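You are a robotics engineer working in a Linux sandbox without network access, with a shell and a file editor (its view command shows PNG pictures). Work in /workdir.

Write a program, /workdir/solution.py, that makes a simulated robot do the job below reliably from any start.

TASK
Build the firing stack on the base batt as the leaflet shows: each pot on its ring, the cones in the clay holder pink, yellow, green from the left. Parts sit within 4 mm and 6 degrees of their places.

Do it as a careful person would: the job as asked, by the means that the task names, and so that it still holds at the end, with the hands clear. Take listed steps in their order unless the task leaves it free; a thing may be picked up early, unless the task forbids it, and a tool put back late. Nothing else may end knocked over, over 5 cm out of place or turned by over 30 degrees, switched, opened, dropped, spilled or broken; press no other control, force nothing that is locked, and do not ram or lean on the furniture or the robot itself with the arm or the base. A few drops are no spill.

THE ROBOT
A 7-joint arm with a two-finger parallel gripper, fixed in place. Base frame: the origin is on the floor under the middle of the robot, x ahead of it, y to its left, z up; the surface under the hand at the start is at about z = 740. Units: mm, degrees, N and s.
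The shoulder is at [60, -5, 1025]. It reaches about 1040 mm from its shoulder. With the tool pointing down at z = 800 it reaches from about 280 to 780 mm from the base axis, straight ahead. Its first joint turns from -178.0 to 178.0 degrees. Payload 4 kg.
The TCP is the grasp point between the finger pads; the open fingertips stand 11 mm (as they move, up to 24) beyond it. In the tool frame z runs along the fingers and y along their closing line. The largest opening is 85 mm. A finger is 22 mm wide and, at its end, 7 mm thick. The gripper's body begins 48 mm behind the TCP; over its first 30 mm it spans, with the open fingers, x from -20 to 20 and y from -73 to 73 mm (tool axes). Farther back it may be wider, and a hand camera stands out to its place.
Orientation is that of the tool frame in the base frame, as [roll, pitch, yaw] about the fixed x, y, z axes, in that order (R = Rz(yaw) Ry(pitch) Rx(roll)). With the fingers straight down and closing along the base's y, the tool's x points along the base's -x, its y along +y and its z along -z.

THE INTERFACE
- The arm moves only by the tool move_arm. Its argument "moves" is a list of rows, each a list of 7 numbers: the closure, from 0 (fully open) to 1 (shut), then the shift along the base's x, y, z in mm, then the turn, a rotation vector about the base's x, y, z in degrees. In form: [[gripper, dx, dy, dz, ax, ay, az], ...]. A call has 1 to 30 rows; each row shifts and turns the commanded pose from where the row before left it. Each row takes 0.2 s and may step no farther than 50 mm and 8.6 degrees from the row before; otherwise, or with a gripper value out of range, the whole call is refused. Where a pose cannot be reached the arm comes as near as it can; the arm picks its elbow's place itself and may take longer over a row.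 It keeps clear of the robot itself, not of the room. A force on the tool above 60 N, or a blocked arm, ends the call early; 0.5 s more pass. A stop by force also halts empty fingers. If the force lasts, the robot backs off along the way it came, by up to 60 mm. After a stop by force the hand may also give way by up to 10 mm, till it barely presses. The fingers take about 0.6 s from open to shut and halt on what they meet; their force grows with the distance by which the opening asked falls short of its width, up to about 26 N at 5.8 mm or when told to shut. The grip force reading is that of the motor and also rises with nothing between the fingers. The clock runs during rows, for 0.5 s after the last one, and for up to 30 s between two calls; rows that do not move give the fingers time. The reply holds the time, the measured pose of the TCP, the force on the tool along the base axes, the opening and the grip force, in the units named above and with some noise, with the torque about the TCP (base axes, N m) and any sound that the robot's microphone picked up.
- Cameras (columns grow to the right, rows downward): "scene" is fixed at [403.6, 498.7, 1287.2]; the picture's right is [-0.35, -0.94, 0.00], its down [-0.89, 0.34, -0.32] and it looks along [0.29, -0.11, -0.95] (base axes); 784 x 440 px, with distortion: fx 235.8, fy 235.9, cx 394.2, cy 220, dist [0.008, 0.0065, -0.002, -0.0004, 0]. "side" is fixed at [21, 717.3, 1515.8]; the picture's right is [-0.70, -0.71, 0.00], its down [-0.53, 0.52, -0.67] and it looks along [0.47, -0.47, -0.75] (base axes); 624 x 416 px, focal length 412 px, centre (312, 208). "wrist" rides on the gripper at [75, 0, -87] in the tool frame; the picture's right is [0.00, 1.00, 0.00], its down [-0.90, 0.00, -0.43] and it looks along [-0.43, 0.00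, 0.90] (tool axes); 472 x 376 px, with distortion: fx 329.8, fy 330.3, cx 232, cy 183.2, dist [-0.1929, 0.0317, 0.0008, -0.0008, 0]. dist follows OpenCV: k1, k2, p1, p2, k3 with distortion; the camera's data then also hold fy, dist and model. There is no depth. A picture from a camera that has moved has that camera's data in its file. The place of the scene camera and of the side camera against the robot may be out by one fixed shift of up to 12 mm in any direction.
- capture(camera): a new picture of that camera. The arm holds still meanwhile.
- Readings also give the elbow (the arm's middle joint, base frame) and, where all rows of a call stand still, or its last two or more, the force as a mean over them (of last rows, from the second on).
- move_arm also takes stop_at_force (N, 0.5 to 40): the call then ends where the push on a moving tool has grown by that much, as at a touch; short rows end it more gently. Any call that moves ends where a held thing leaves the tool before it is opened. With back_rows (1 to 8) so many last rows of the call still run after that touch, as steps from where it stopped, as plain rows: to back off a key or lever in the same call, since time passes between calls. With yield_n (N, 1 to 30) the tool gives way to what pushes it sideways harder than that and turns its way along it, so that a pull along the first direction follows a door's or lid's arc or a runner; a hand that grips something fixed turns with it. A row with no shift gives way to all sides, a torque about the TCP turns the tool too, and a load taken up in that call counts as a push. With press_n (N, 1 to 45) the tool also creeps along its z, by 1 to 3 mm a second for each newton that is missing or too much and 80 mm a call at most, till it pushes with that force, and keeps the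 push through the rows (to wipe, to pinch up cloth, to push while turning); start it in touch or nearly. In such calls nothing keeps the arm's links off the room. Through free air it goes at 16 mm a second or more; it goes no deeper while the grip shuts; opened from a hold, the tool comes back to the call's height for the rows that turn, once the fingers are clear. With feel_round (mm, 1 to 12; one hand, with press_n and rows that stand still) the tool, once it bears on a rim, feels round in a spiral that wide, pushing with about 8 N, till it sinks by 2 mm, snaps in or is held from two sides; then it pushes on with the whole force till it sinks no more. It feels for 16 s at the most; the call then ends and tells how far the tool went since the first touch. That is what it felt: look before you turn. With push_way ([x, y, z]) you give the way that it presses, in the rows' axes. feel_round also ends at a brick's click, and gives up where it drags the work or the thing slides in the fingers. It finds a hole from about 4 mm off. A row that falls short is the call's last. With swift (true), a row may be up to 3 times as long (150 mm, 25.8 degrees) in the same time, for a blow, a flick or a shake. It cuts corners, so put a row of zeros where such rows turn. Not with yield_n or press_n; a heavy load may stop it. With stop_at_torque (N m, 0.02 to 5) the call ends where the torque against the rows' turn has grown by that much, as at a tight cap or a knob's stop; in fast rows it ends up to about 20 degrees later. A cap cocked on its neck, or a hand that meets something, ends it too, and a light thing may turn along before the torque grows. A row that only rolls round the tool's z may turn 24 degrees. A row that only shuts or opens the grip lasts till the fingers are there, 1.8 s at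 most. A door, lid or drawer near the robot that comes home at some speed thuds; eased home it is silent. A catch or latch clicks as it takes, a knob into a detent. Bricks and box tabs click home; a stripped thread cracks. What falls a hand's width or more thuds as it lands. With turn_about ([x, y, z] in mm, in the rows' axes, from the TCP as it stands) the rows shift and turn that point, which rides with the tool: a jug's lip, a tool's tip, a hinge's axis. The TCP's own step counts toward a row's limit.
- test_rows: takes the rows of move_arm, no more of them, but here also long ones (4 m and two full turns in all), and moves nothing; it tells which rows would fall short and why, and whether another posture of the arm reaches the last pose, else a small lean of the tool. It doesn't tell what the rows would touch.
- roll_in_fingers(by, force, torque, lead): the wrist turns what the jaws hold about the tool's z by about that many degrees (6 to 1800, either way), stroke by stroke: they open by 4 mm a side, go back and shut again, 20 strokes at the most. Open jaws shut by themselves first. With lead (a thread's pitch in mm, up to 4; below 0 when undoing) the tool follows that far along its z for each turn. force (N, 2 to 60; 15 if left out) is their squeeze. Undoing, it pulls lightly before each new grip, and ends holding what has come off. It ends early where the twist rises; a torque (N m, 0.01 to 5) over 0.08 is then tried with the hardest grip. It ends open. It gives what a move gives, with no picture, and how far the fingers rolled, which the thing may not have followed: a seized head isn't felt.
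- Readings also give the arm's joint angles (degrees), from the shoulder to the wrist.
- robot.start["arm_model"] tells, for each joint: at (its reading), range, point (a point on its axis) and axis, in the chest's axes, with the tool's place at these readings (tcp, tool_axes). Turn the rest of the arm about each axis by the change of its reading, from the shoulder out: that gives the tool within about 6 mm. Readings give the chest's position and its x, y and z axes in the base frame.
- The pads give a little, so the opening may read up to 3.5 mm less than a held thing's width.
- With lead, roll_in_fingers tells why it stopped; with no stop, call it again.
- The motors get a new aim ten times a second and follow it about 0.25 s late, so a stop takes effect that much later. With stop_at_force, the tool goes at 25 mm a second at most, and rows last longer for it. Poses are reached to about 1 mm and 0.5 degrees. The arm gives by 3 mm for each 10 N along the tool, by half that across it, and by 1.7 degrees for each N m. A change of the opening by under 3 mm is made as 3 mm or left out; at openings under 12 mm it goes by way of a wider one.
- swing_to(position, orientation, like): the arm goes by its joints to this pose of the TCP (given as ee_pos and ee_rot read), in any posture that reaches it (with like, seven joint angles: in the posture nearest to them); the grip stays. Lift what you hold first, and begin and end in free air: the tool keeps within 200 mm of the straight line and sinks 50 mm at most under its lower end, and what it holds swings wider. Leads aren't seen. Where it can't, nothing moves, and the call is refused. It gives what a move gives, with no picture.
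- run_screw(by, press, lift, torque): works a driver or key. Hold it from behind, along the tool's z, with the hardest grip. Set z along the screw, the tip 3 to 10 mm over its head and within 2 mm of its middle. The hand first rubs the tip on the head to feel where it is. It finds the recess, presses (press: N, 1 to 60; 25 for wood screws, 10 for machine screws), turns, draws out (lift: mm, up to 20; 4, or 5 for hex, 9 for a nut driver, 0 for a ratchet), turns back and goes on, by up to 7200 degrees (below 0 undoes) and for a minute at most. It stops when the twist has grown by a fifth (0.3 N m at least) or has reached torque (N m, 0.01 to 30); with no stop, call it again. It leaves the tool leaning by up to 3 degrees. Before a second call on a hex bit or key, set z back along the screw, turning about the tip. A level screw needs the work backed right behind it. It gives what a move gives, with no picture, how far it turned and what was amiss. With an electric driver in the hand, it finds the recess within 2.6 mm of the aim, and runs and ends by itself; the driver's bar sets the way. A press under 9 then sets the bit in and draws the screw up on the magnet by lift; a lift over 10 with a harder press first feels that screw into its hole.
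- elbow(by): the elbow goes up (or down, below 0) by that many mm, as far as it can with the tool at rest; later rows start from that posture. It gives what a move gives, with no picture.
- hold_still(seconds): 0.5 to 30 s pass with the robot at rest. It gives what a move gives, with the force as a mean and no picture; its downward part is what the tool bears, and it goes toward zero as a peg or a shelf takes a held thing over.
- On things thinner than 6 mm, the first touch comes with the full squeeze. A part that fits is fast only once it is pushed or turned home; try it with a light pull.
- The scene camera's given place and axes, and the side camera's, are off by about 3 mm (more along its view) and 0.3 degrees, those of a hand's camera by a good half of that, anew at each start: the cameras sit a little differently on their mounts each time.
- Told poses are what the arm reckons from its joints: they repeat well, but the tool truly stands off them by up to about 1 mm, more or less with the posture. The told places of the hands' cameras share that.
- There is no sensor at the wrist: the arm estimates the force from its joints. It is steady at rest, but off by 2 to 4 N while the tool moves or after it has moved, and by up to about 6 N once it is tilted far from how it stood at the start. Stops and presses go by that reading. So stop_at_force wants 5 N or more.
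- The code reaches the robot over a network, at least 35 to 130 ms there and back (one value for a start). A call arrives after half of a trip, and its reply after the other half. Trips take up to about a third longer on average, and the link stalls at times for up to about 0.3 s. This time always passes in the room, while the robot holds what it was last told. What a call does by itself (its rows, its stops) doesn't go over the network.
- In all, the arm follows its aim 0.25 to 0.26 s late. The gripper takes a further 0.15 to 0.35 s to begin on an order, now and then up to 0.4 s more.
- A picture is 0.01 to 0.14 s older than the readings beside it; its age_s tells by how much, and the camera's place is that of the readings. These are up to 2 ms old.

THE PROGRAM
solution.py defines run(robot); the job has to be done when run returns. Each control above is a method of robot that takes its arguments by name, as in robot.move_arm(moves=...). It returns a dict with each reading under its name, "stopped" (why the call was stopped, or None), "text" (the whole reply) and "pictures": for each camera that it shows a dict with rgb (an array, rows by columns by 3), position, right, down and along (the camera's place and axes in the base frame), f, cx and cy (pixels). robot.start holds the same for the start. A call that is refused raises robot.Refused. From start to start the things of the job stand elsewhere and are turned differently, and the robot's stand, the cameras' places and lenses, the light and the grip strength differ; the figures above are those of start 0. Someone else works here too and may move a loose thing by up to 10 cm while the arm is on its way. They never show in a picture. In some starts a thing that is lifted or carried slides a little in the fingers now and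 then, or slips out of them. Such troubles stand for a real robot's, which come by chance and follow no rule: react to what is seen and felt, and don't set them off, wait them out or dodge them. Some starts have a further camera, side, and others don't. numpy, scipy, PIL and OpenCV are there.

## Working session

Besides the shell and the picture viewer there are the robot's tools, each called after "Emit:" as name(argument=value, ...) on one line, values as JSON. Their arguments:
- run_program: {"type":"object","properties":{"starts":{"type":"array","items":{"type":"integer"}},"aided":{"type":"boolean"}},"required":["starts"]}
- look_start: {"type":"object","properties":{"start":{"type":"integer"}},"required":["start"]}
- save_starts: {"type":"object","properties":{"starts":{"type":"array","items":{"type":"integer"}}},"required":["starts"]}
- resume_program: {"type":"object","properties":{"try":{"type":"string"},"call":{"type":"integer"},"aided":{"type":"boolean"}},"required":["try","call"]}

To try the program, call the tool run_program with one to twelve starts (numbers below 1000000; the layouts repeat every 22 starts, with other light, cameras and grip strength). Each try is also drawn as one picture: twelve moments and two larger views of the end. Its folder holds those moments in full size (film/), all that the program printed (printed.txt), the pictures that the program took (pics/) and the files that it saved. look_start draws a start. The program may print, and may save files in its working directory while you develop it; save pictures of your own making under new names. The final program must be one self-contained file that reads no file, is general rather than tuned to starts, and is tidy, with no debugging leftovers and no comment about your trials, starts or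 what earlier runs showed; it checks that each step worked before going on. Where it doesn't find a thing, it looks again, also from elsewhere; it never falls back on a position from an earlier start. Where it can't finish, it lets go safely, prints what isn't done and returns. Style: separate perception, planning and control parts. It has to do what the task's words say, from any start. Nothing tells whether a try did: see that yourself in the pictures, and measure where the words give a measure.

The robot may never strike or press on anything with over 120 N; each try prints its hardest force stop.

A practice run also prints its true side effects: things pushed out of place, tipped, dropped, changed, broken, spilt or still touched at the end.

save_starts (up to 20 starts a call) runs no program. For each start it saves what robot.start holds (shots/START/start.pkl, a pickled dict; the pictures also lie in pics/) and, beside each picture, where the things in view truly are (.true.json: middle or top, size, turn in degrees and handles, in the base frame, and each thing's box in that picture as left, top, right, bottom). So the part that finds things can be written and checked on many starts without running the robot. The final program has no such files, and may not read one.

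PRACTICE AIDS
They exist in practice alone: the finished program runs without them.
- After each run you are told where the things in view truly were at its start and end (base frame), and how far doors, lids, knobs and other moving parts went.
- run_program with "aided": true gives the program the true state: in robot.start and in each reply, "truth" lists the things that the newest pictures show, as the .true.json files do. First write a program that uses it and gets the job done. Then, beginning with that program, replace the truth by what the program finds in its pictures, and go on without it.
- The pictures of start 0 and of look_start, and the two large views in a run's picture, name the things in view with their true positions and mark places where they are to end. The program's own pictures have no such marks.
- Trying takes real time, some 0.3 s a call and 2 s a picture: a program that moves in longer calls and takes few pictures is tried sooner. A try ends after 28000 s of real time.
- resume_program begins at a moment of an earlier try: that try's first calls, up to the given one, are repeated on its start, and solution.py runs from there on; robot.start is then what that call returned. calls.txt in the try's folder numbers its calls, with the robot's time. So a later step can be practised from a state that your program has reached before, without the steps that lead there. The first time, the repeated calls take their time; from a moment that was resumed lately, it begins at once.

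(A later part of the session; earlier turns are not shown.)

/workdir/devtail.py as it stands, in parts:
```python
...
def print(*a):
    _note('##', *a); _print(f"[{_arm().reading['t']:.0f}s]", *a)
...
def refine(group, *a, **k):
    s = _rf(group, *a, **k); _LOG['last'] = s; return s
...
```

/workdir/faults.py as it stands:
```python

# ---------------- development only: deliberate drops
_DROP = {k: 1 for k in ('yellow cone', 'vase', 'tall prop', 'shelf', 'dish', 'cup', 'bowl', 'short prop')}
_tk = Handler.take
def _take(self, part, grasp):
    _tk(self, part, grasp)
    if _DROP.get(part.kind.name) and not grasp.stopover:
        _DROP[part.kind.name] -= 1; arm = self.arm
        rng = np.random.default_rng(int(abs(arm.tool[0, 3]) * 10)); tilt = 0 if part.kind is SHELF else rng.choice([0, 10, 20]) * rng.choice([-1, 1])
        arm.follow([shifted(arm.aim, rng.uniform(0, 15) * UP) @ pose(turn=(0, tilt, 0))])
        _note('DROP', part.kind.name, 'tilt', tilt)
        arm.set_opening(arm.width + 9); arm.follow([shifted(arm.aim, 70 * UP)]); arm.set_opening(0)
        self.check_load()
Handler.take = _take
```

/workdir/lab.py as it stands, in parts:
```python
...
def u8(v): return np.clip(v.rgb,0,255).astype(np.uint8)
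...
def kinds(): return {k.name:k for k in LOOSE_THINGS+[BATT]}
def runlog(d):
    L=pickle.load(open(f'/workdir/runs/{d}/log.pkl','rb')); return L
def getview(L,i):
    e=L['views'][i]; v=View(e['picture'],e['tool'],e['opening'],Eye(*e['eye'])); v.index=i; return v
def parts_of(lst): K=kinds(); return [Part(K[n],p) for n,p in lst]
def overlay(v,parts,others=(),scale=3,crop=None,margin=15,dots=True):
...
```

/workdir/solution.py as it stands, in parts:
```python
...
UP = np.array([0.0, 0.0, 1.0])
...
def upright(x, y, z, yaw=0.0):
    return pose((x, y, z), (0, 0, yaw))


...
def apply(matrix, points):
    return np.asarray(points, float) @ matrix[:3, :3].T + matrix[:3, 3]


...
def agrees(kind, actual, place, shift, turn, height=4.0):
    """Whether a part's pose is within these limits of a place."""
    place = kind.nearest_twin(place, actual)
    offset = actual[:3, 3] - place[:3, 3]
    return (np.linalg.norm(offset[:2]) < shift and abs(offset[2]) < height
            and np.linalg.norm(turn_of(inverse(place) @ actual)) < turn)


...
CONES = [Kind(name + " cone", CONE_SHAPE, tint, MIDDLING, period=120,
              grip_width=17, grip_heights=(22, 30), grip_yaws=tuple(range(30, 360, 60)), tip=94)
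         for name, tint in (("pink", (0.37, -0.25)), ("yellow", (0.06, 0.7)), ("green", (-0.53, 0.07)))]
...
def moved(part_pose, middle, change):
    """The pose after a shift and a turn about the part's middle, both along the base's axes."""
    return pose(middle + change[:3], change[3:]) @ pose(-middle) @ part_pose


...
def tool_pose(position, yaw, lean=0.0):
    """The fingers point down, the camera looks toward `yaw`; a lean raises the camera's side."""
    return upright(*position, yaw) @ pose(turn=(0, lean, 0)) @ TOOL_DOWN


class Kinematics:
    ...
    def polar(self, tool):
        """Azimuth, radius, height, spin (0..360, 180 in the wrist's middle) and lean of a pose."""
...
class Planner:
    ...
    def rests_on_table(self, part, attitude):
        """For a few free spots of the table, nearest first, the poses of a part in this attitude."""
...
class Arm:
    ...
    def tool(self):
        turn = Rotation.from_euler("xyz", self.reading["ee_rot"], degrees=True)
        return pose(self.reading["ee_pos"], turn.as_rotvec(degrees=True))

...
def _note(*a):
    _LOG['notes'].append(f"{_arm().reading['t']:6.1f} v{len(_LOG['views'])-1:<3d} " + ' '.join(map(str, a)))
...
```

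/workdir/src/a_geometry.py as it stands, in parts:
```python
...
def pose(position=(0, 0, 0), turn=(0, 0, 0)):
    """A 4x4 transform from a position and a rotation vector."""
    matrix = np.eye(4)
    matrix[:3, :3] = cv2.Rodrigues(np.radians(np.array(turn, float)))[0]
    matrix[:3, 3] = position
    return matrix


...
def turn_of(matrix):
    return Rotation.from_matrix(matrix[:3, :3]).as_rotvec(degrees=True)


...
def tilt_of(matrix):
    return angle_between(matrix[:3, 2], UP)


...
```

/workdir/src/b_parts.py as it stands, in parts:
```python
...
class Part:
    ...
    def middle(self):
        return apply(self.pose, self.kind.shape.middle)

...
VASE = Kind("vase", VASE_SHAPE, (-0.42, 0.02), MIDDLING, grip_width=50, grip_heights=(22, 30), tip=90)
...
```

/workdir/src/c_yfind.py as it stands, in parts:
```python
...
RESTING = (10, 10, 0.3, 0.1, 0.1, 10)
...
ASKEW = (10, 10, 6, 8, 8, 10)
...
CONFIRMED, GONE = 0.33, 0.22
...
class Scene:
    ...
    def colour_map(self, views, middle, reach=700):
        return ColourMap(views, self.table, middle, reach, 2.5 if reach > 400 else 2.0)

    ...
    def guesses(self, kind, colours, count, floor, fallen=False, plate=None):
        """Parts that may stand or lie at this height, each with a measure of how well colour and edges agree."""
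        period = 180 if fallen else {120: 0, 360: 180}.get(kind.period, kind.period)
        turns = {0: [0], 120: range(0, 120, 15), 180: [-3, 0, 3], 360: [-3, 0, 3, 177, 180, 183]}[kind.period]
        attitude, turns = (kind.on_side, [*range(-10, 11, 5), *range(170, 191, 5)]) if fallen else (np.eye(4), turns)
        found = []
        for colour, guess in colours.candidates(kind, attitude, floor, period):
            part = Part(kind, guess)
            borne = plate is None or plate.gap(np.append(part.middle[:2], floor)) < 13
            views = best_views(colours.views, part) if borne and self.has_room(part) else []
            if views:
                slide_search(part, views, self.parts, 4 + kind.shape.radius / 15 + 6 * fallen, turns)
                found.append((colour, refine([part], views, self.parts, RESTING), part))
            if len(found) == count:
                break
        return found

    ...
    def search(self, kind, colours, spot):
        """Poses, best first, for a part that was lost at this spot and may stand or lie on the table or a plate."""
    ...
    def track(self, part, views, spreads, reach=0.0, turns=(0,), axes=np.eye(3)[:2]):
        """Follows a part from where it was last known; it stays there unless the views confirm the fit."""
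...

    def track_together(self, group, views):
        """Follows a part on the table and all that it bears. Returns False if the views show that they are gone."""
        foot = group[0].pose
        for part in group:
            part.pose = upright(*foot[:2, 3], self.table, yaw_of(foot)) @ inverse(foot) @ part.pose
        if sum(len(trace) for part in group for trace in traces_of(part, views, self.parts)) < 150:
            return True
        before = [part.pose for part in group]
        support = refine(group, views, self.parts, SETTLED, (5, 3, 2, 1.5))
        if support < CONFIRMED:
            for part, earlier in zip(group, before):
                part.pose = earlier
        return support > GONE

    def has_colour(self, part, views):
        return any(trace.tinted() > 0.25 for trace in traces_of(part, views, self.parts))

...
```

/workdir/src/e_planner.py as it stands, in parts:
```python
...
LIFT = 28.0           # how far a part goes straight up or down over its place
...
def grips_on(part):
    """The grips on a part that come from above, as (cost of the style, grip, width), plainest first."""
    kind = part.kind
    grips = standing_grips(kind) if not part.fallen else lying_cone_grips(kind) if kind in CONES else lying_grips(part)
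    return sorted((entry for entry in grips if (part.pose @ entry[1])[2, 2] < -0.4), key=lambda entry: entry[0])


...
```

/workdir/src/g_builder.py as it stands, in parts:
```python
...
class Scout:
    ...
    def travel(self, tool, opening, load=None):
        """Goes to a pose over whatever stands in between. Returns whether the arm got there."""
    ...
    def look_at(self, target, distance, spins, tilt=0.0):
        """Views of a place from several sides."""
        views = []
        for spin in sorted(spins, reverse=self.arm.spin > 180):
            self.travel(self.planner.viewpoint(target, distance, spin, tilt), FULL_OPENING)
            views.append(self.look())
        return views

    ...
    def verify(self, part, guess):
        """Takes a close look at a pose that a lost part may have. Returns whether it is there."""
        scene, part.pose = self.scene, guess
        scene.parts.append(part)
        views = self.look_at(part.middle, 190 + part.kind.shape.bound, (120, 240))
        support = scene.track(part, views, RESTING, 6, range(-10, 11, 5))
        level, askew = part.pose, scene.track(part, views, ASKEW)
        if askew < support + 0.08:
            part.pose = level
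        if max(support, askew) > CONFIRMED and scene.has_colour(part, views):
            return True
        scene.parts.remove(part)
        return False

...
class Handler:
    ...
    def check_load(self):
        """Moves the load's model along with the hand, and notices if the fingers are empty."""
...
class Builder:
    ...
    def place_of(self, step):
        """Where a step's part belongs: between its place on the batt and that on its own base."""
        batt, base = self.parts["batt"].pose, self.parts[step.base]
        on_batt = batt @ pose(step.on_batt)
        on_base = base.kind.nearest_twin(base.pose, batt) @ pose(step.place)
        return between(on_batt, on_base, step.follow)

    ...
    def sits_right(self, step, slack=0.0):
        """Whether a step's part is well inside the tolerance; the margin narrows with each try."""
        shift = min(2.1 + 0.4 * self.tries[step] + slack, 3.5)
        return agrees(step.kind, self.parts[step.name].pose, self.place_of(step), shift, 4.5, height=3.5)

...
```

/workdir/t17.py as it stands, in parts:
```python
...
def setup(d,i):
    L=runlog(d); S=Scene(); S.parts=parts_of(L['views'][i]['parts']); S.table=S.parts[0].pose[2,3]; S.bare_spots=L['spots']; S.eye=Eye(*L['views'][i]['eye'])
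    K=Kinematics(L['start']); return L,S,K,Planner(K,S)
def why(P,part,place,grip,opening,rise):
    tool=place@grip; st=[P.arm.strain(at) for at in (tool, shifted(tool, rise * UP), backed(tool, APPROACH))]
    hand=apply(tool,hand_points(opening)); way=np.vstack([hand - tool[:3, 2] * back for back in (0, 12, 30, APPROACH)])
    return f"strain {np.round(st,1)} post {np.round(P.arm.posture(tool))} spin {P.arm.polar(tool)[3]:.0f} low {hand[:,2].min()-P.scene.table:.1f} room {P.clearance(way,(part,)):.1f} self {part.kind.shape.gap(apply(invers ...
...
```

View /workdir/v/a.png

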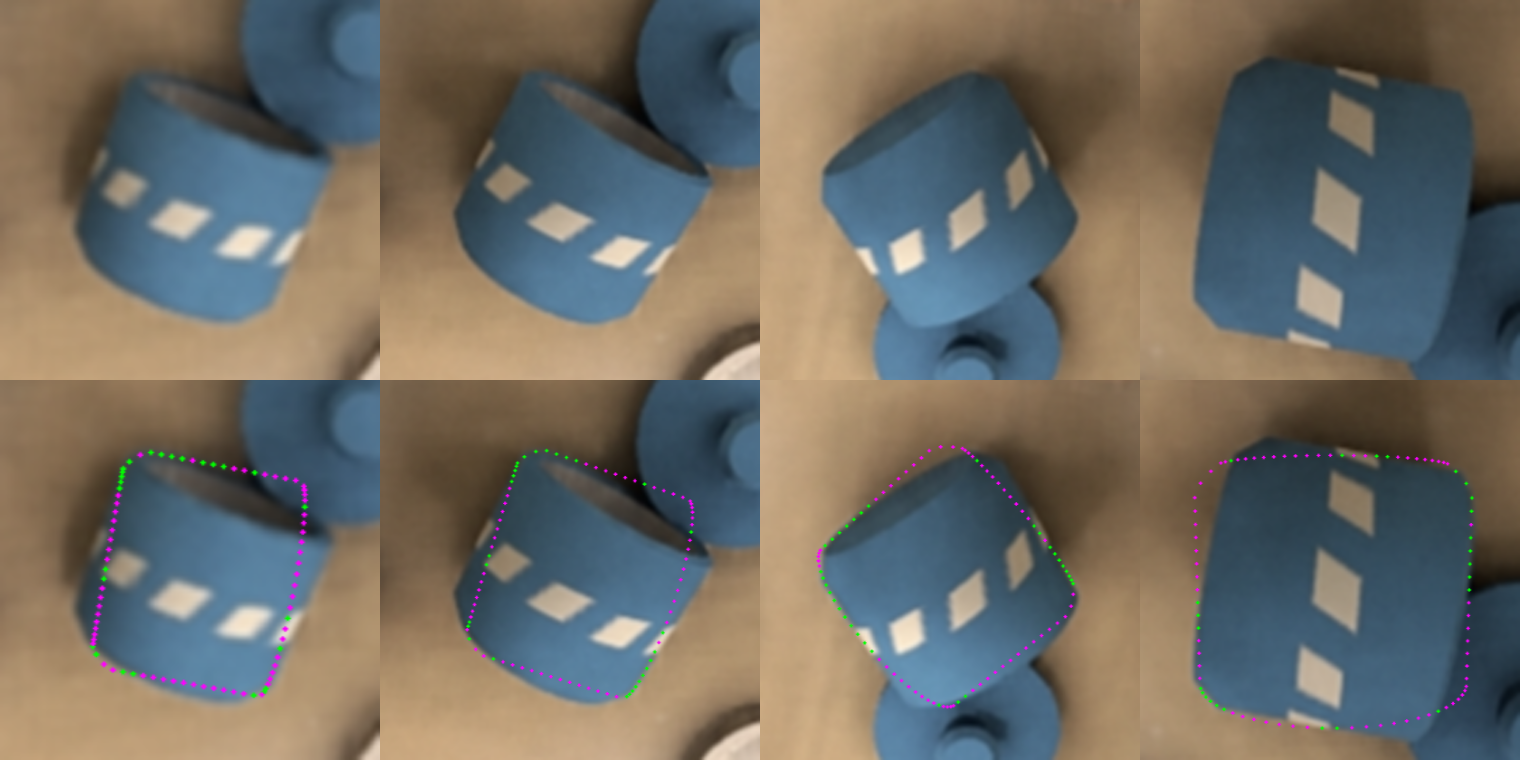

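```bash
cd /workdir; python3 - <<'PY'
p='src/c_yfind.py'; s=open(p).read()
s=s.replace("attitude, turns = (kind.on_side, [*range(-10, 11, 5), *range(170, 191, 5)]) if fallen else (np.eye(4), turns)","attitude, turns = (kind.on_side, range(0, 360, 6)) if fallen else (np.eye(4), turns)")
open(p,'w').write(s)
PY
cat > t21.py <<'PY'
from t17 import *
K_=kinds()
for d,i,kind,spot in [('020_start50',71,'jar',(620,15)),('020_start50',98,'jar',(620,15)),('020_start37',113,'tall prop',(790,340)),('020_start37',120,'tall prop',(790,340)),('020_start27',38,'yellow cone',(446,-720)),('019_start23',27,'pink cone',(283,-668)),('019_start23',135,'tall prop',(229,-354))]:
    L,S,K,P=setup(d,i); V=[getview(L,j) for j in (i-2,i-1,i)]
    for p in S.parts: p.pose=pose(p.pose[:3,3],turn_of(p.pose))
    t=time.time(); sp=np.array([*spot,S.table]); C=S.colour_map(V,sp,280); r=S.search(K_[kind],C,sp)
    print(d,kind,[(Part(K_[kind],g).middle.round(),round(tilt_of(g)),round(refine([Part(K_[kind],g)],V,S.parts,RESTING),2)) for g in r[:3]],round(time.time()-t,1))
    print('   truth',[(t['centre'],t.get('tilt')) for t in L['views'][i]['truth'] if t.get('tilt',0)>20])
L,S,K,P=setup('020_start37',115)
ims=[overlay(getview(L,i),[p for p in parts_of(L['views'][j]['parts']) if p.fallen],crop='all',scale=1) for i,j in ((114,116),(115,115),(121,123),(122,123))]
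L=runlog('020_start27'); ims+=[overlay(getview(L,i),[p for p in parts_of(L['views'][40]['parts']) if p.fallen],crop='all',scale=1) for i in (37,40)]
cv2.imwrite('v/a.png',np.vstack([np.hstack(ims[:3]),np.hstack(ims[3:])])[...,::-1])
PY
python3 t21.py
```

```text
020_start50 jar [(array([618.,  -6., 766.]), 90, 0.74), (array([618.,  -6., 766.]), 90, 0.74), (array([619.,  -4., 761.]), 0, 0.23)] 7.2
   truth [([618.0, -5.0, 766.0], 90)]
020_start50 jar [(array([618.,  -6., 766.]), 90, 0.73), (array([618.,  -6., 766.]), 90, 0.73), (array([625.,  -6., 766.]), 90, 0.39)] 6.8
   truth [([618.0, -5.0, 766.0], 90)]
020_start37 tall prop [(array([772., 299., 753.]), 90, 0.36), (array([762., 286., 753.]), 90, 0.42), (array([771., 299., 753.]), 90, 0.38)] 7.0
   truth [([762.0, 287.0, 754.0], 90)]
020_start37 tall prop [(array([762., 287., 753.]), 90, 0.48), (array([763., 286., 753.]), 90, 0.47), (array([772., 300., 753.]), 90, 0.37)] 7.6
   truth [([762.0, 287.0, 754.0], 90)]
020_start27 yellow cone [(array([ 451., -766.,  744.]), 94, 0.55), (array([ 451., -766.,  744.]), 94, 0.55), (array([ 451., -766.,  744.]), 94, 0.55)] 6.4
   truth [([451.0, -764.0, 743.0], 94)]
019_start23 pink cone [(array([ 244., -684.,  744.]), 94, 0.46), (array([ 244., -684.,  744.]), 94, 0.46), (array([ 244., -677.,  744.]), 94, 0.38)] 5.2
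   truth [([243.0, -684.0, 755.0], 110)]
019_start23 tall prop [(array([ 244., -370.,  786.]), 0, 0.8), (array([ 488., -462.,  753.]), 90, 0.52), (array([ 420., -456.,  786.]), 0, 0.22)] 6.3
   truth []
```

View /workdir/v/a.png

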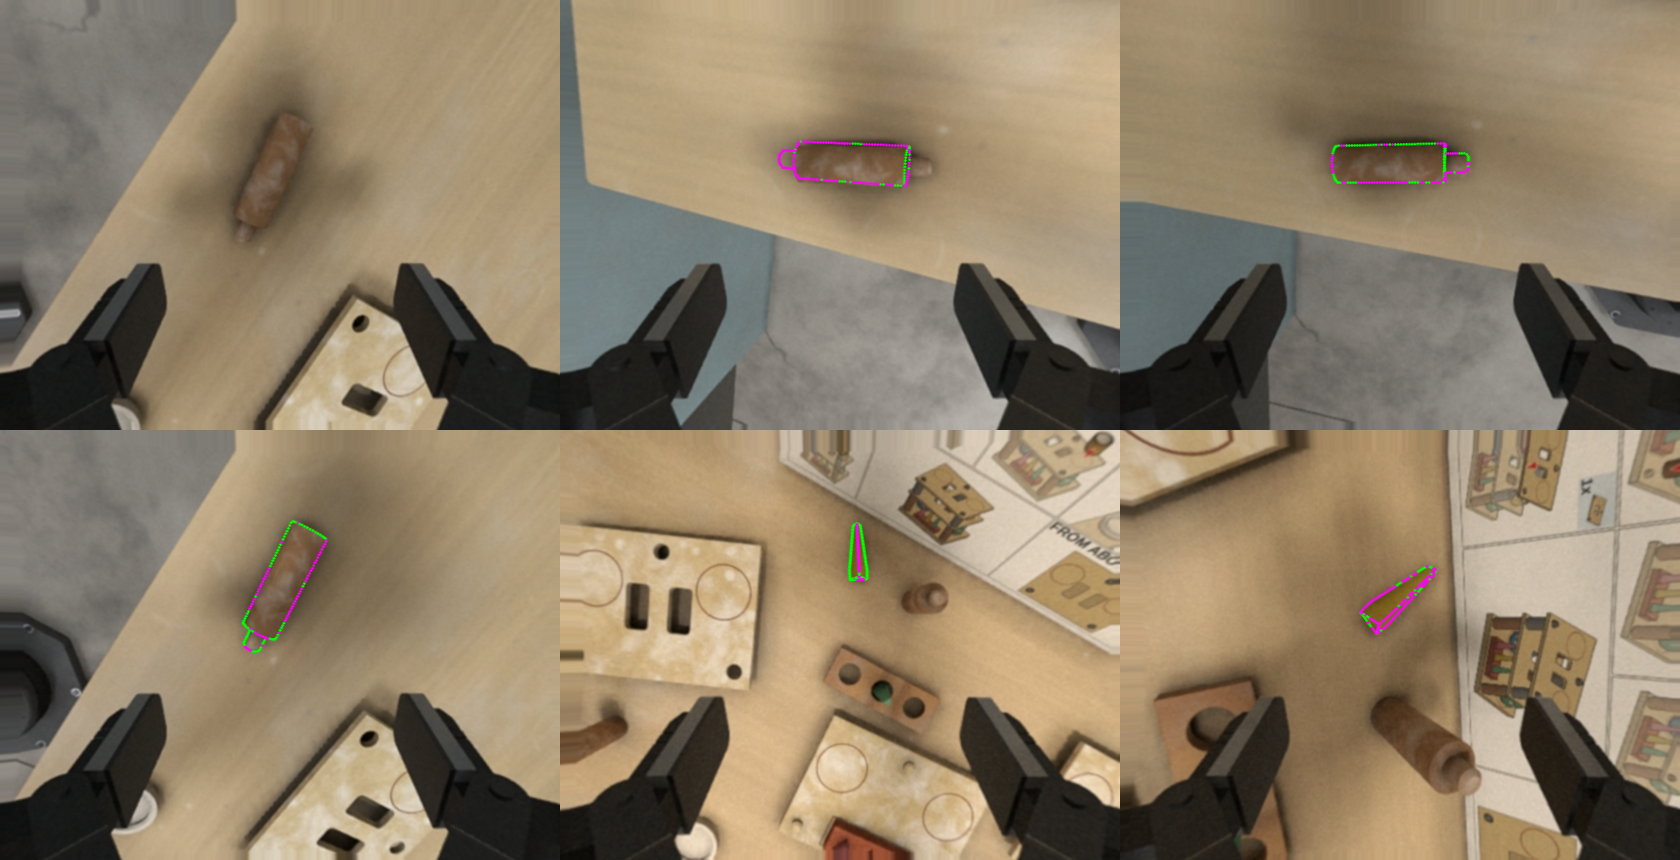

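```bash
cd /workdir; python3 - <<'PY'
p='src/g_builder.py'; s=open(p).read()
a=s.index('        views = self.look_at(part.middle, 190'); b=s.index('        scene.parts.remove(part)\n        return False')
s=s[:a]+'''        if scene.examine(part, self.look_at(part.middle, 190 + part.kind.shape.bound, (120, 240))):
            return True
'''+s[b:]
s=s.replace('''        return agrees(step.kind, self.parts[step.name].pose, self.place_of(step), shift, 4.5, height=3.5)''','''        turn = 8 if step.kind in CONES else 4.5  # a cone's turn is hard to see, and is set by its socket
        return agrees(step.kind, self.parts[step.name].pose, self.place_of(step), shift, turn, height=3.5)''')
open(p,'w').write(s)
p='src/c_yfind.py'; s=open(p).read()
s=s.replace('''    def track_together(''','''    def examine(self, part, views):
        """Fits a part that may lie the other way round than guessed, or lean. Returns whether it is there."""
        guess, middle, fits = part.pose, part.middle, []
        for turn, reach in [(0, 7), (180, 18)] if part.fallen else [(0, 7)]:
            part.pose = moved(guess, middle, np.array([0, 0, 0, 0, 0, turn]))
            fits.append((self.track(part, views, RESTING, reach, range(-10, 11, 5)), part.pose))
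            fits.append((self.track(part, views, ASKEW) - 0.08, part.pose))
        support, part.pose = max(fits, key=lambda fit: fit[0])
        return support > CONFIRMED and self.has_colour(part, views)

    def track_together(''')
open(p,'w').write(s)
PY
cat > t23.py <<'PY'
from t17 import *
K_=kinds()
for d,i in [('020_start37',115),('020_start37',122),('020_start27',40),('019_start23',45),('019_start50',31)]:
    L,S,K,P=setup(d,i); V=[getview(L,j) for j in (i-1,i)]; p=[p for p in S.parts if p.fallen][0]; p0=p.pose
    for flip in (0,180):
        p.pose=moved(p0,apply(p0,p.kind.shape.middle),np.array([0,0,0,0,0,flip])); ok=S.examine(p,V)
        print(d,i,ok,p.middle.round(),p.pose[:3,2].round(2),round(S.track(p,V,RESTING),2),[(t['centre'],t.get('tilt')) for t in L['views'][i]['truth'] if t.get('tilt',0)>20])
PY
python3 t23.py
python3 - <<'PY'
s=open('/workdir/faults.py').read()
import re
s=re.sub(r"_DROP = .*","_DROP = {k: 1 for k in ('jar', 'vase', 'tall prop', 'cup', 'bowl', 'short prop')}",s)
a=s.index("        rng ="); b=s.index("        _note('DROP'")
s=s[:a]+'''        rng = np.random.default_rng(int(abs(arm.tool[0, 3]) * 10)); tilt = 55
        spot = self.planner.rests_on_table(part, np.eye(4))[0][0][:3, 3]; az = self.scout.kinematics.polar(tool_pose(spot, 0))[0]
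        self.check_load(); self.scout.travel(upright(*spot + 75 * UP, az + rng.uniform(-60, 60)) @ pose(turn=(0, -tilt, 0)) @ tool_pose((0, 0, 0), 180), 0, part); self.check_load()
'''+s[b:]
open('/workdir/faults2.py','w').write(s)
PY
./build.sh; cat faults2.py >> solution.py
```

```text
020_start37 115 True [770. 300. 753.] [0.57 0.82 0.  ] 0.36 [([762.0, 287.0, 754.0], 90)]
020_start37 115 True [770. 300. 753.] [0.57 0.82 0.  ] 0.36 [([762.0, 287.0, 754.0], 90)]
020_start37 122 True [761. 287. 754.] [-0.57 -0.82 -0.  ] 0.41 [([762.0, 287.0, 754.0], 90)]
020_start37 122 True [761. 287. 754.] [-0.57 -0.82 -0.  ] 0.41 [([762.0, 287.0, 754.0], 90)]
020_start27 40 True [ 450. -765.  745.] [ 0.51 -0.86 -0.07] 0.54 [([451.0, -764.0, 743.0], 94)]
020_start27 40 True [ 450. -765.  745.] [ 0.51 -0.86 -0.07] 0.54 [([451.0, -764.0, 743.0], 94)]
019_start23 45 True [ 243. -683.  753.] [-0.94 -0.14 -0.3 ] 0.78 [([243.0, -684.0, 755.0], 110)]
019_start23 45 True [ 243. -683.  753.] [-0.94 -0.14 -0.3 ] 0.79 [([243.0, -684.0, 755.0], 110)]
019_start50 31 True [ 539. -395.  747.] [-0.97 -0.24 -0.04] 0.81 [([539.0, -395.0, 747.0], 94)]
019_start50 31 True [ 539. -395.  747.] [-0.97 -0.24 -0.04] 0.81 [([539.0, -395.0, 747.0], 94)]
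1771 lines
```

Emit:
run_program(starts=[50,29], aided=true)

```text
start 50: the program ran to its end; ended at 566 s after 242 calls; force stops 0; side effects: none; picture: runs/021_start50/film.png
truly, at the start (base frame, mm): base batt middle [520.0, -210.0, 752.0], turned -141.0 degrees; tall kiln prop middle [487.0, -55.0, 787.0], turned 41.0 degrees; tall kiln prop middle [676.0, 35.0, 787.0], turned -109.0 degrees; tall kiln prop middle [681.0, 113.0, 787.0], turned -78.0 degrees; short kiln prop middle [378.0, -179.0, 773.0], turned 180.0 degrees; short kiln prop middle [347.0, -261.0, 773.0], turned 60.0 degrees; short kiln prop middle [207.0, -304.0, 773.0], turned 158.0 degrees; slotted shelf middle [787.0, -73.0, 762.0], turned -148.0 degrees; slotted shelf middle [323.0, -471.0, 762.0], turned -137.0 degrees; cone holder middle [502.0, -414.0, 747.0], turned -131.0 degrees; firing cone middle [584.0, -383.0, 769.0], turned -71.0 degrees; firing cone middle [724.0, -319.0, 769.0], turned 50.0 degrees; firing cone middle [639.0, -400.0, 769.0], turned -170.0 degrees; salt jar middle [616.0, 63.0, 761.0], turned -135.0 degrees; salt jar lid middle [597.0, -53.0, 753.0], turned -135.0 degrees; bud vase middle [397.0, -315.0, 773.0], turned -135.0 degrees
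truly, at the end (base frame, mm): base batt middle [520.0, -210.0, 752.0], turned -141.0 degrees; tall kiln prop middle [487.0, -55.0, 787.0], turned 41.0 degrees; tall kiln prop middle [676.0, 35.0, 787.0], turned -109.0 degrees; tall kiln prop middle [681.0, 113.0, 787.0], turned -78.0 degrees; short kiln prop middle [378.0, -179.0, 773.0], turned 180.0 degrees; short kiln prop middle [347.0, -261.0, 773.0], turned 60.0 degrees; short kiln prop middle [207.0, -304.0, 773.0], turned 158.0 degrees; slotted shelf middle [787.0, -73.0, 762.0], turned -148.0 degrees; slotted shelf middle [323.0, -471.0, 762.0], turned -137.0 degrees; cone holder middle [490.0, -172.0, 763.0], turned -141.0 degrees; firing cone middle [513.0, -149.0, 790.0], turned -21.0 degrees; firing cone middle [485.0, -171.0, 790.0], turned 99.0 degrees; firing cone middle [467.0, -190.0, 790.0], turned -141.0 degrees; salt jar middle [587.0, -187.0, 777.0], turned -154.0 degrees; salt jar lid middle [597.0, -53.0, 753.0], turned -135.0 degrees; bud vase middle [396.0, -266.0, 765.0], turned -163.0 degrees
[173s] jar: the jar slipped out of the fingers
[240s] vase: the vase slipped out of the fingers
[274s] vase: no grasp suits the vase
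[327s] vase: no grasp suits the vase
[381s] vase: no grasp suits the vase
[436s] vase: no grasp suits the vase
[488s] vase: no grasp suits the vase
[539s] vase: no grasp suits the vase
[566s] Not done: vase, lid, left tall prop, right tall prop, back tall prop, lower shelf, dish, cup, bowl, left short prop, right short prop, back short prop, top shelf.

start 29: the program ran to its end; ended at 662 s after 375 calls; force stops 0; side effects: none; picture: runs/021_start29/film.png
truly, at the start (base frame, mm): base batt middle [487.0, -182.0, 752.0], turned -131.0 degrees; tall kiln prop middle [599.0, -65.0, 787.0], turned 49.0 degrees; tall kiln prop middle [509.0, 88.0, 787.0], turned -119.0 degrees; tall kiln prop middle [650.0, 242.0, 787.0], turned 37.0 degrees; short kiln prop middle [319.0, -241.0, 773.0], turned 23.0 degrees; short kiln prop middle [86.0, -387.0, 773.0], turned 11.0 degrees; short kiln prop middle [209.0, -304.0, 773.0], turned 15.0 degrees; slotted shelf middle [798.0, -26.0, 762.0], turned -122.0 degrees; slotted shelf middle [396.0, -435.0, 762.0], turned -143.0 degrees; cone holder middle [545.0, -348.0, 747.0], turned 149.0 degrees; firing cone middle [639.0, -212.0, 769.0], turned -140.0 degrees; firing cone middle [608.0, -306.0, 769.0], turned 156.0 degrees; firing cone middle [689.0, -276.0, 769.0], turned -77.0 degrees; salt jar middle [771.0, 186.0, 761.0], turned -127.0 degrees; salt jar lid middle [697.0, 77.0, 753.0], turned 127.0 degrees; bud vase middle [265.0, -369.0, 773.0], turned -107.0 degrees
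truly, at the end (base frame, mm): base batt middle [487.0, -182.0, 752.0], turned -131.0 degrees; tall kiln prop middle [599.0, -65.0, 787.0], turned 49.0 degrees; tall kiln prop middle [509.0, 88.0, 787.0], turned -119.0 degrees; tall kiln prop middle [650.0, 242.0, 787.0], turned 37.0 degrees; short kiln prop middle [319.0, -241.0, 773.0], turned 23.0 degrees; short kiln prop middle [86.0, -387.0, 773.0], turned 11.0 degrees; short kiln prop middle [209.0, -301.0, 773.0], turned 16.0 degrees; slotted shelf middle [798.0, -26.0, 762.0], turned -122.0 degrees; slotted shelf middle [396.0, -435.0, 762.0], turned -143.0 degrees; cone holder middle [451.0, -150.0, 763.0], turned -131.0 degrees; firing cone middle [471.0, -127.0, 790.0], turned -130.0 degrees; firing cone middle [446.0, -148.0, 790.0], turned 108.0 degrees; firing cone middle [430.0, -167.0, 790.0], turned -11.0 degrees; salt jar middle [549.0, -148.0, 777.0], turned 102.0 degrees; salt jar lid middle [697.0, 77.0, 753.0], turned 127.0 degrees; bud vase middle [218.0, -359.0, 765.0], turned -164.0 degrees
[196s] jar: the jar slipped out of the fingers
[362s] vase: the vase slipped out of the fingers
[423s] vase: the arm did not get the vase to its place
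[468s] vase: the arm did not get the vase to its place
[511s] vase: the arm did not get the vase to its place
[554s] vase: the arm did not get the vase to its place
[597s] vase: the arm did not get the vase to its place
[640s] vase: the arm did not get the vase to its place
[662s] Not done: vase, lid, left tall prop, right tall prop, back tall prop, lower shelf, dish, cup, bowl, left short prop, right short prop, back short prop, top shelf.
```

```bash
cd /workdir; awk '$1>160 && $1<280' runs/021_start50/notes.txt | grep "##\|DROP\|search\|find_again\|stopover\|set_aside (\|STOP\|verify\|examine" | cut -c1-190; echo; awk '$1>180 && $1<470' runs/021_start29/notes.txt | grep "##\|DROP\|search\|find_again\|stopover\|set_aside (\|STOP\|verify\|examine" | cut -c1-190
```

```text
 166.4 v46  DROP jar tilt 55
 173.4 v46  ## jar: the jar slipped out of the fingers
 193.1 v51  search jar [('(632 -463 740)', 0), ('(651 -476 766)', 90), ('(650 -478 766)', 90)] [6s cpu]
 205.7 v53    track examine jar ok s0.86 d (-0.1 0.1 0.5) (-0.0 0.0 -0.1)
 205.7 v53    track examine jar ok s0.88 d (0.2 -0.1 0.4) (-0.1 -0.3 -0.0)
 205.7 v53  find_again True jar (632.2 -463.4 740.5) tilt 0 [6s cpu]
 223.2 v58    move STOP stopped in row 8: the force on the tool changed  left (-0.5 -0.1 -7.2) F (0.2 0.5 0.8) w 50.9 
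 237.4 v63    move STOP stopped in row 5: the held thing left the tool;  left (0.0 0.9 -0.8) F (1.2 -0.4 0.5) w 39.0 
 240.0 v63  ## vase: the vase slipped out of the fingers
 257.7 v68  search vase [('(406 -298 765)', 90), ('(390 -249 765)', 90), ('(378 -284 765)', 90)] [10s cpu]
 273.6 v70    track examine vase ok s0.72 d (-0.2 -0.2 0.2) (-0.0 -0.0 0.1)
 273.6 v70    track examine vase ok s0.74 d (0.0 -0.0 0.5) (-0.0 -0.0 0.0)
 273.6 v70    track examine vase ok s0.36 d (0.5 -0.6 0.1) (0.0 0.0 -0.5)
 273.6 v70    track examine vase ok s0.40 d (0.9 0.1 -0.4) (-2.5 -0.7 -1.6)
 273.6 v70  find_again True vase (405.9 -297.7 765.2) tilt 90 [10s cpu]
 273.6 v70  stopover vase None 
 273.6 v70  stopover vase None [18s cpu]
 273.6 v70  ## vase: no grasp suits the vase

 189.3 v54  DROP jar tilt 55
 196.2 v54  ## jar: the jar slipped out of the fingers
 215.1 v59  search jar [('(747 407 766)', 90), ('(949 376 766)', 90), ('(966 359 766)', 90)] 
 224.7 v61    track examine jar LOST s0.10 d (0.0 0.0 0.0) (0.0 0.0 -0.0)
 224.7 v61    track examine jar LOST s0.03 d (0.0 0.0 0.0) (0.0 0.0 -0.0)
 224.7 v61    track examine jar LOST s0.09 d (0.0 0.0 0.0) (-0.0 0.0 0.0)
 224.7 v61    track examine jar LOST s0.03 d (0.0 0.0 0.0) (-0.0 0.0 0.0)
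 230.4 v63    track examine jar LOST s0.07 d (0.0 0.0 0.0) (0.0 0.0 -0.0)
 230.4 v63    track examine jar LOST s0.03 d (0.0 0.0 0.0) (0.0 0.0 -0.0)
 230.4 v63    track examine jar LOST s0.08 d (0.0 0.0 0.0) (-0.0 -0.0 -0.0)
 230.4 v63    track examine jar LOST s0.01 d (0.0 0.0 0.0) (-0.0 -0.0 -0.0)
 272.4 v77  search jar [('(716 134 740)', 0), ('(721 151 766)', 90), ('(692 124 766)', 90)] [8s cpu]
 288.8 v79    track examine jar ok s0.83 d (-0.2 0.2 0.5) (0.0 -0.0 0.0)
 288.8 v79    track examine jar ok s0.86 d (0.3 0.0 0.4) (0.1 -0.5 0.0)
 288.8 v79  find_again True jar (715.5 133.8 740.7) tilt 0 [12s cpu]
 307.2 v84    move STOP stopped in row 8: the force on the tool changed  left (0.1 -0.3 -6.5) F (0.6 0.0 1.2) w 51.5 
 324.5 v90  search vase [('(299 -318 740)', 0), ('(284 -335 765)', 90), ('(284 -335 765)', 90)] [10s cpu]
 340.4 v92    track examine vase ok s0.77 d (-0.3 -0.4 0.4) (-0.0 -0.0 0.0)
 340.4 v92    track examine vase ok s0.79 d (0.2 -0.1 0.3) (-0.1 -0.1 -0.0)
 340.4 v92  find_again True vase (298.6 -318.2 740.4) tilt 0 [10s cpu]
 353.5 v95    move STOP None left (-44.0 -27.3 0.4) F (0.6 0.1 -0.9) w 48.3  q (-81 35 -25 145 -27 -38 22)
 355.1 v95    move STOP None left (-39.4 -24.6 -19.6) F (0.5 0.0 0.4) w 48.3  q (-97 39 -47 145 -43 -45 40)
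 355.1 v95  DROP vase tilt 55
 362.4 v95  ## vase: the vase slipped out of the fingers
 367.2 v95    move STOP None left (33.0 48.6 -0.3) F (1.3 -0.5 0.4) w 84.9  q (-48 70 -101 86 -103 -118 176)
 368.0 v95    move STOP None left (32.4 47.3 -0.5) F (1.6 -0.9 0.2) w 84.9  q (-48 70 -101 86 -103 -117 175)
 376.8 v97    move STOP None left (-20.0 -9.2 5.7) F (0.7 -0.6 0.8) w 84.9  q (-95 73 -119 85 -108 -118 175)
 377.6 v97    move STOP None left (-20.2 -9.2 5.5) F (0.7 -0.4 0.7) w 84.9  q (-95 73 -118 85 -108 -118 175)
 383.6 v100 search vase [('(225 -391 765)', 90), ('(225 -391 765)', 90), ('(225 -391 765)', 90)] [9s cpu]
 401.8 v102   track examine vase ok s0.62 d (-0.1 -0.0 0.2) (-0.0 -0.0 -0.2)
 401.8 v102   track examine vase ok s0.71 d (0.3 -0.1 1.9) (-0.9 -0.3 0.3)
 401.8 v102   track examine vase ok s0.40 d (0.9 0.0 -0.0) (-0.0 -0.0 -1.7)
 401.8 v102   track examine vase ok s0.47 d (-0.7 -0.4 -0.2) (-1.9 -0.5 1.9)
 401.8 v102 find_again True vase (224.7 -391.4 766.8) tilt 91 [10s cpu]
 401.8 v102 stopover vase None 
 401.8 v102 stopover vase (np.float64(3.0), '(215 -390 765)') 
 418.7 v105 take vase w 48.3 cost 3.0 lean 90 polar (-67 387 795 172) q (-111 69 -83 116 -105 -74 104) STOPOVER 
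 422.6 v105   move STOP None left (-10.8 -17.6 -39.2) F (2.6 0.0 -1.9) w 48.3  q (-108 96 -118 109 -94 -118 175)
 423.4 v105   move STOP None left (-10.1 -18.5 -39.7) F (2.8 -0.2 -1.4) w 48.3  q (-108 95 -118 109 -94 -118 175)
 423.4 v105 ## vase: the arm did not get the vase to its place
 431.8 v106   move STOP stopped in row 12: the force on the tool changed left (0.0 1.2 -11.4) F (-1.3 0.5 -0.9) w 48.1 
 434.8 v107 set_aside (225 -391 766) tilt 90 
 440.0 v107   move STOP None left (37.9 57.4 18.7) F (2.5 -0.2 -1.2) w 85.1  q (-48 72 -99 83 -104 -117 176)
 440.8 v107   move STOP None left (37.4 55.6 18.7) F (2.2 0.2 -0.8) w 85.1  q (-48 72 -99 83 -104 -117 176)
 446.1 v109 stopover vase None 
 446.1 v109 stopover vase (np.float64(3.4), '(203 -378 765)') 
 462.9 v112 take vase w 48.3 cost 3.4 lean 90 polar (-67 389 794 173) q (-111 66 -80 116 -108 -71 107) STOPOVER 
 466.8 v112   move STOP None left (-15.3 -25.5 -40.0) F (2.5 -1.7 -2.0) w 48.3  q (-107 95 -117 110 -94 -117 175)
 468.4 v112   move STOP None left (-15.6 -27.1 -80.0) F (1.9 -1.0 0.7) w 48.3  q (-106 90 -119 108 -100 -118 175)
 468.4 v112 ## vase: the arm did not get the vase to its place
```

```bash
cd /workdir; cat > t24.py <<'PY'
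from t17 import *
L,S,K,P=setup('021_start50',71); p=[p for p in S.parts if p.kind is VASE]
if not p: p=[Part(VASE,[t for t in L['tracks'] if t['view']==69 and t['kind']=='vase'][0]['after'])]; S.parts+=p
p=p[0]; print(p.middle,p.pose[:3,2],[(o.kind.name,o.middle.round()) for o in S.parts if np.linalg.norm(o.middle-p.middle)<150])
for g in grips_on(p)[:36]: print(round(g[0],1),round(180-tilt_of(p.pose@g[1])),why(P,p,p.pose,g[1],61,LIFT))
cv2.imwrite('v/a.png',np.hstack([u8(getview(L,i)) for i in (67,69,70)])[...,::-1])
PY
python3 t24.py
```

```text
[ 396.06 -266.23  765.16] [-0.3   0.95 -0.  ] [('batt', array([ 520., -210.,  751.])), ('cone holder', array([ 490., -172.,  763.])), ('short prop', array([ 346., -260.,  773.])), ('short prop', array([ 378., -178.,  773.])), ('yellow cone', array([ 488., -170.,  791.])), ('green cone', array([ 465., -188.,  791.])), ('vase', array([ 396., -266.,  765.]))]
0.0 45 strain [inf inf inf] post [279. -50. -10.] spin 325 low 5.1 room -12.7 self 5.5
0.0 45 strain [inf inf inf] post [279. -50. 170.] spin 145 low 5.1 room -12.7 self 5.5
0.2 52 strain [inf inf inf] post [274. -60. -17.] spin 325 low -5.6 room -12.8 self 5.5
0.2 52 strain [inf inf inf] post [274. -60. 163.] spin 145 low 5.6 room -12.8 self 5.5
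0.2 38 strain [inf inf inf] post [290. -39.  -1.] spin 325 low 5.2 room -12.5 self 5.5
0.2 38 strain [inf inf inf] post [290. -39. 179.] spin 145 low 5.2 room -12.5 self 5.5
0.4 45 strain [inf inf inf] post [283. -49.  -9.] spin 326 low 5.1 room -13.1 self 5.5
0.4 45 strain [inf inf inf] post [283. -49. 171.] spin 146 low 5.1 room -13.1 self 5.5
0.5 30 strain [inf inf inf] post [311. -26.  13.] spin 325 low 5.4 room -12.0 self 5.5
0.5 30 strain [inf inf inf] post [ 311.  -26. -167.] spin 145 low 5.4 room -12.0 self 5.5
0.6 52 strain [inf inf inf] post [278. -60. -16.] spin 326 low -5.6 room -12.5 self 5.5
0.6 52 strain [inf inf inf] post [278. -60. 164.] spin 146 low 5.6 room -12.5 self 5.5
0.6 38 strain [inf inf inf] post [296. -38.  -0.] spin 326 low 5.2 room -9.9 self 5.5
0.6 38 strain [inf inf inf] post [296. -38. 180.] spin 146 low 5.2 room -9.9 self 5.5
0.8 45 strain [inf inf inf] post [274. -50. -11.] spin 325 low 5.1 room -12.6 self 5.5
0.8 45 strain [inf inf inf] post [274. -50. 169.] spin 145 low 5.1 room -12.6 self 5.5
0.9 30 strain [inf inf inf] post [318. -25.  15.] spin 326 low 5.4 room -9.6 self 5.5
0.9 30 strain [inf inf inf] post [ 318.  -25. -165.] spin 146 low 5.4 room -9.6 self 5.5
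1.0 15 strain [2.  1.6 1.1] post [365.  13.  91.] spin 325 low 5.7 room -8.6 self 5.5
1.0 15 strain [1.  0.5 0.2] post [365.  13. -89.] spin 145 low 5.7 room -8.6 self 5.5
1.0 52 strain [inf inf inf] post [270. -60. -18.] spin 325 low -5.6 room -13.0 self 5.5
1.0 52 strain [inf inf inf] post [270. -60. 162.] spin 145 low 5.6 room -13.0 self 5.5
1.0 38 strain [inf inf inf] post [285. -39.  -3.] spin 325 low 5.2 room -12.5 self 5.5
1.0 38 strain [inf inf inf] post [285. -39. 177.] spin 145 low 5.2 room -12.5 self 5.5
1.3 30 strain [inf inf inf] post [305. -27.  11.] spin 325 low 5.4 room -12.4 self 5.5
1.3 30 strain [inf inf inf] post [ 305.  -27. -169.] spin 145 low 5.4 room -12.4 self 5.5
1.4 15 strain [2.  1.6 1.1] post [373.  14.  95.] spin 326 low 5.7 room -5.9 self 5.5
1.4 15 strain [0.9 0.5 0.2] post [373.  14. -85.] spin 146 low 5.7 room -5.9 self 5.5
1.5 0 strain [1. 1. 1.] post [429.  30. 145.] spin 325 low 6.9 room -6.9 self 5.5
1.5 0 strain [0. 0. 0.] post [429.  30. -35.] spin 145 low 6.9 room -6.9 self 5.5
1.8 15 strain [2.  1.6 1.1] post [358.  13.  87.] spin 325 low 5.7 room -13.1 self 5.5
1.8 15 strain [1.  0.6 0.2] post [358.  13. -93.] spin 145 low 5.7 room -13.1 self 5.5
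1.9 0 strain [1.1 1.1 1.1] post [437.  31. 146.] spin 326 low 6.9 room -4.6 self 5.5
1.9 0 strain [0. 0. 0.] post [437.  31. -34.] spin 146 low 6.9 room -4.6 self 5.5
2.3 0 strain [1. 1. 1.] post [421.  29. 145.] spin 325 low 6.9 room -12.9 self 5.5
2.3 0 strain [0. 0. 0.] post [421.  29. -35.] spin 145 low 6.9 room -12.9 self 5.5
```

View /workdir/v/a.png

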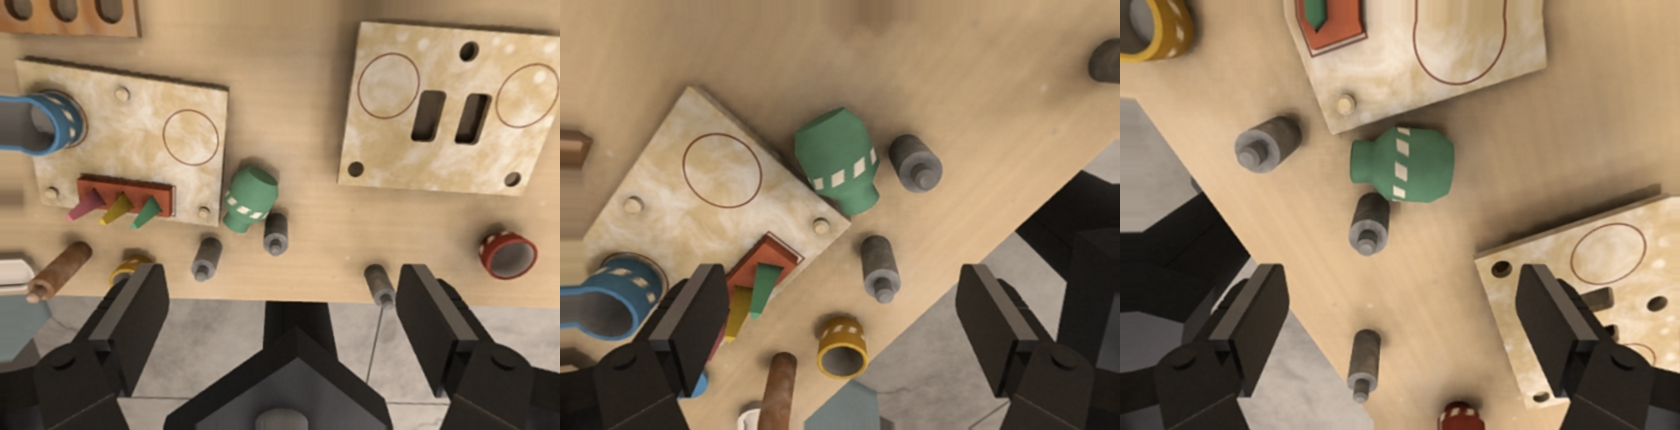

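```bash
cd /workdir; cat > t25.py <<'PY'
from t17 import *
for d,i in [('020_start37',114),('020_start37',115),('020_start37',121),('020_start37',122),('020_start37',123)]:
    L,S,K,P=setup(d,i); V=[getview(L,i)]; p=[p for p in S.parts if p.fallen][0]; p0=p.pose; out=[]
    for flip in (0,180):
        p.pose=moved(p0,apply(p0,p.kind.shape.middle),np.array([0,0,0,0,0,flip])); s=S.track(p,V,RESTING,18,range(-10,11,5)); 
        out.append((p.middle.round(1),p.pose[0,2].round(2),round(s,2),round(S.track(p,V,ASKEW),2),p.middle.round(1)))
    print(i,out,[(t['centre'],t['yaw']) for t in L['views'][i]['truth'] if t.get('tilt',0)>20])
Q=np.array([m['reading']['joint angles'] for d in glob.glob('runs/01[45]_*')+glob.glob('runs/020_*') for m in runlog(d.split('/')[1])['moves']]); print(Q.min(0),Q.max(0))
L,S,K,P=setup('020_start37',123); p=[p for p in S.parts if p.fallen][0]
cv2.imwrite('v/a.png',np.hstack([cv2.resize(overlay(getview(L,i),[p],dots=dd),(400,500)) for i in (114,122) for dd in (0,1)])[...,::-1])
PY
python3 t25.py
```

```text
114 [(array([771.7, 299. , 753.3]), np.float64(0.6), 0.29, 0.31, array([771.7, 299. , 753.3])), (array([761.8, 286.6, 753.3]), np.float64(-0.58), 0.34, 0.35, array([761.5, 286.9, 754.6]))] [([762.0, 287.0, 754.0], 145.0)]
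115 [(array([770. , 300.3, 753.3]), np.float64(0.57), 0.5, 0.52, array([770. , 299.9, 755.1])), (array([760.8, 287.2, 753.3]), np.float64(-0.57), 0.56, 0.57, array([760.9, 287.1, 754.2]))] [([762.0, 287.0, 754.0], 145.0)]
121 [(array([760.7, 287.3, 753.5]), np.float64(-0.58), 0.4, 0.44, array([760.8, 287.4, 753.8])), (array([770.3, 300.7, 753.5]), np.float64(0.58), 0.36, 0.38, array([770.2, 300.4, 754.1]))] [([762.0, 287.0, 754.0], 145.0)]
122 [(array([761.3, 287.4, 753.5]), np.float64(-0.57), 0.44, 0.49, array([761. , 287.7, 755.4])), (array([761.7, 287.1, 753.5]), np.float64(0.57), 0.32, 0.19, array([761.7, 287.1, 753.5]))] [([762.0, 287.0, 754.0], 145.0)]
123 [(array([760.6, 286.8, 753.6]), np.float64(-0.58), 0.56, 0.56, array([760.6, 286.7, 754.2])), (array([772.1, 298.3, 753.6]), np.float64(0.57), 0.37, 0.38, array([771.9, 298.1, 755.1]))] [([762.0, 287.0, 754.0], 145.0)]
[-175.5    3.3  -90.6    1.1  -43.6   11.8 -157.6] [116.6 103.9  68.7 135.1  68.8 110.  131.9]
```

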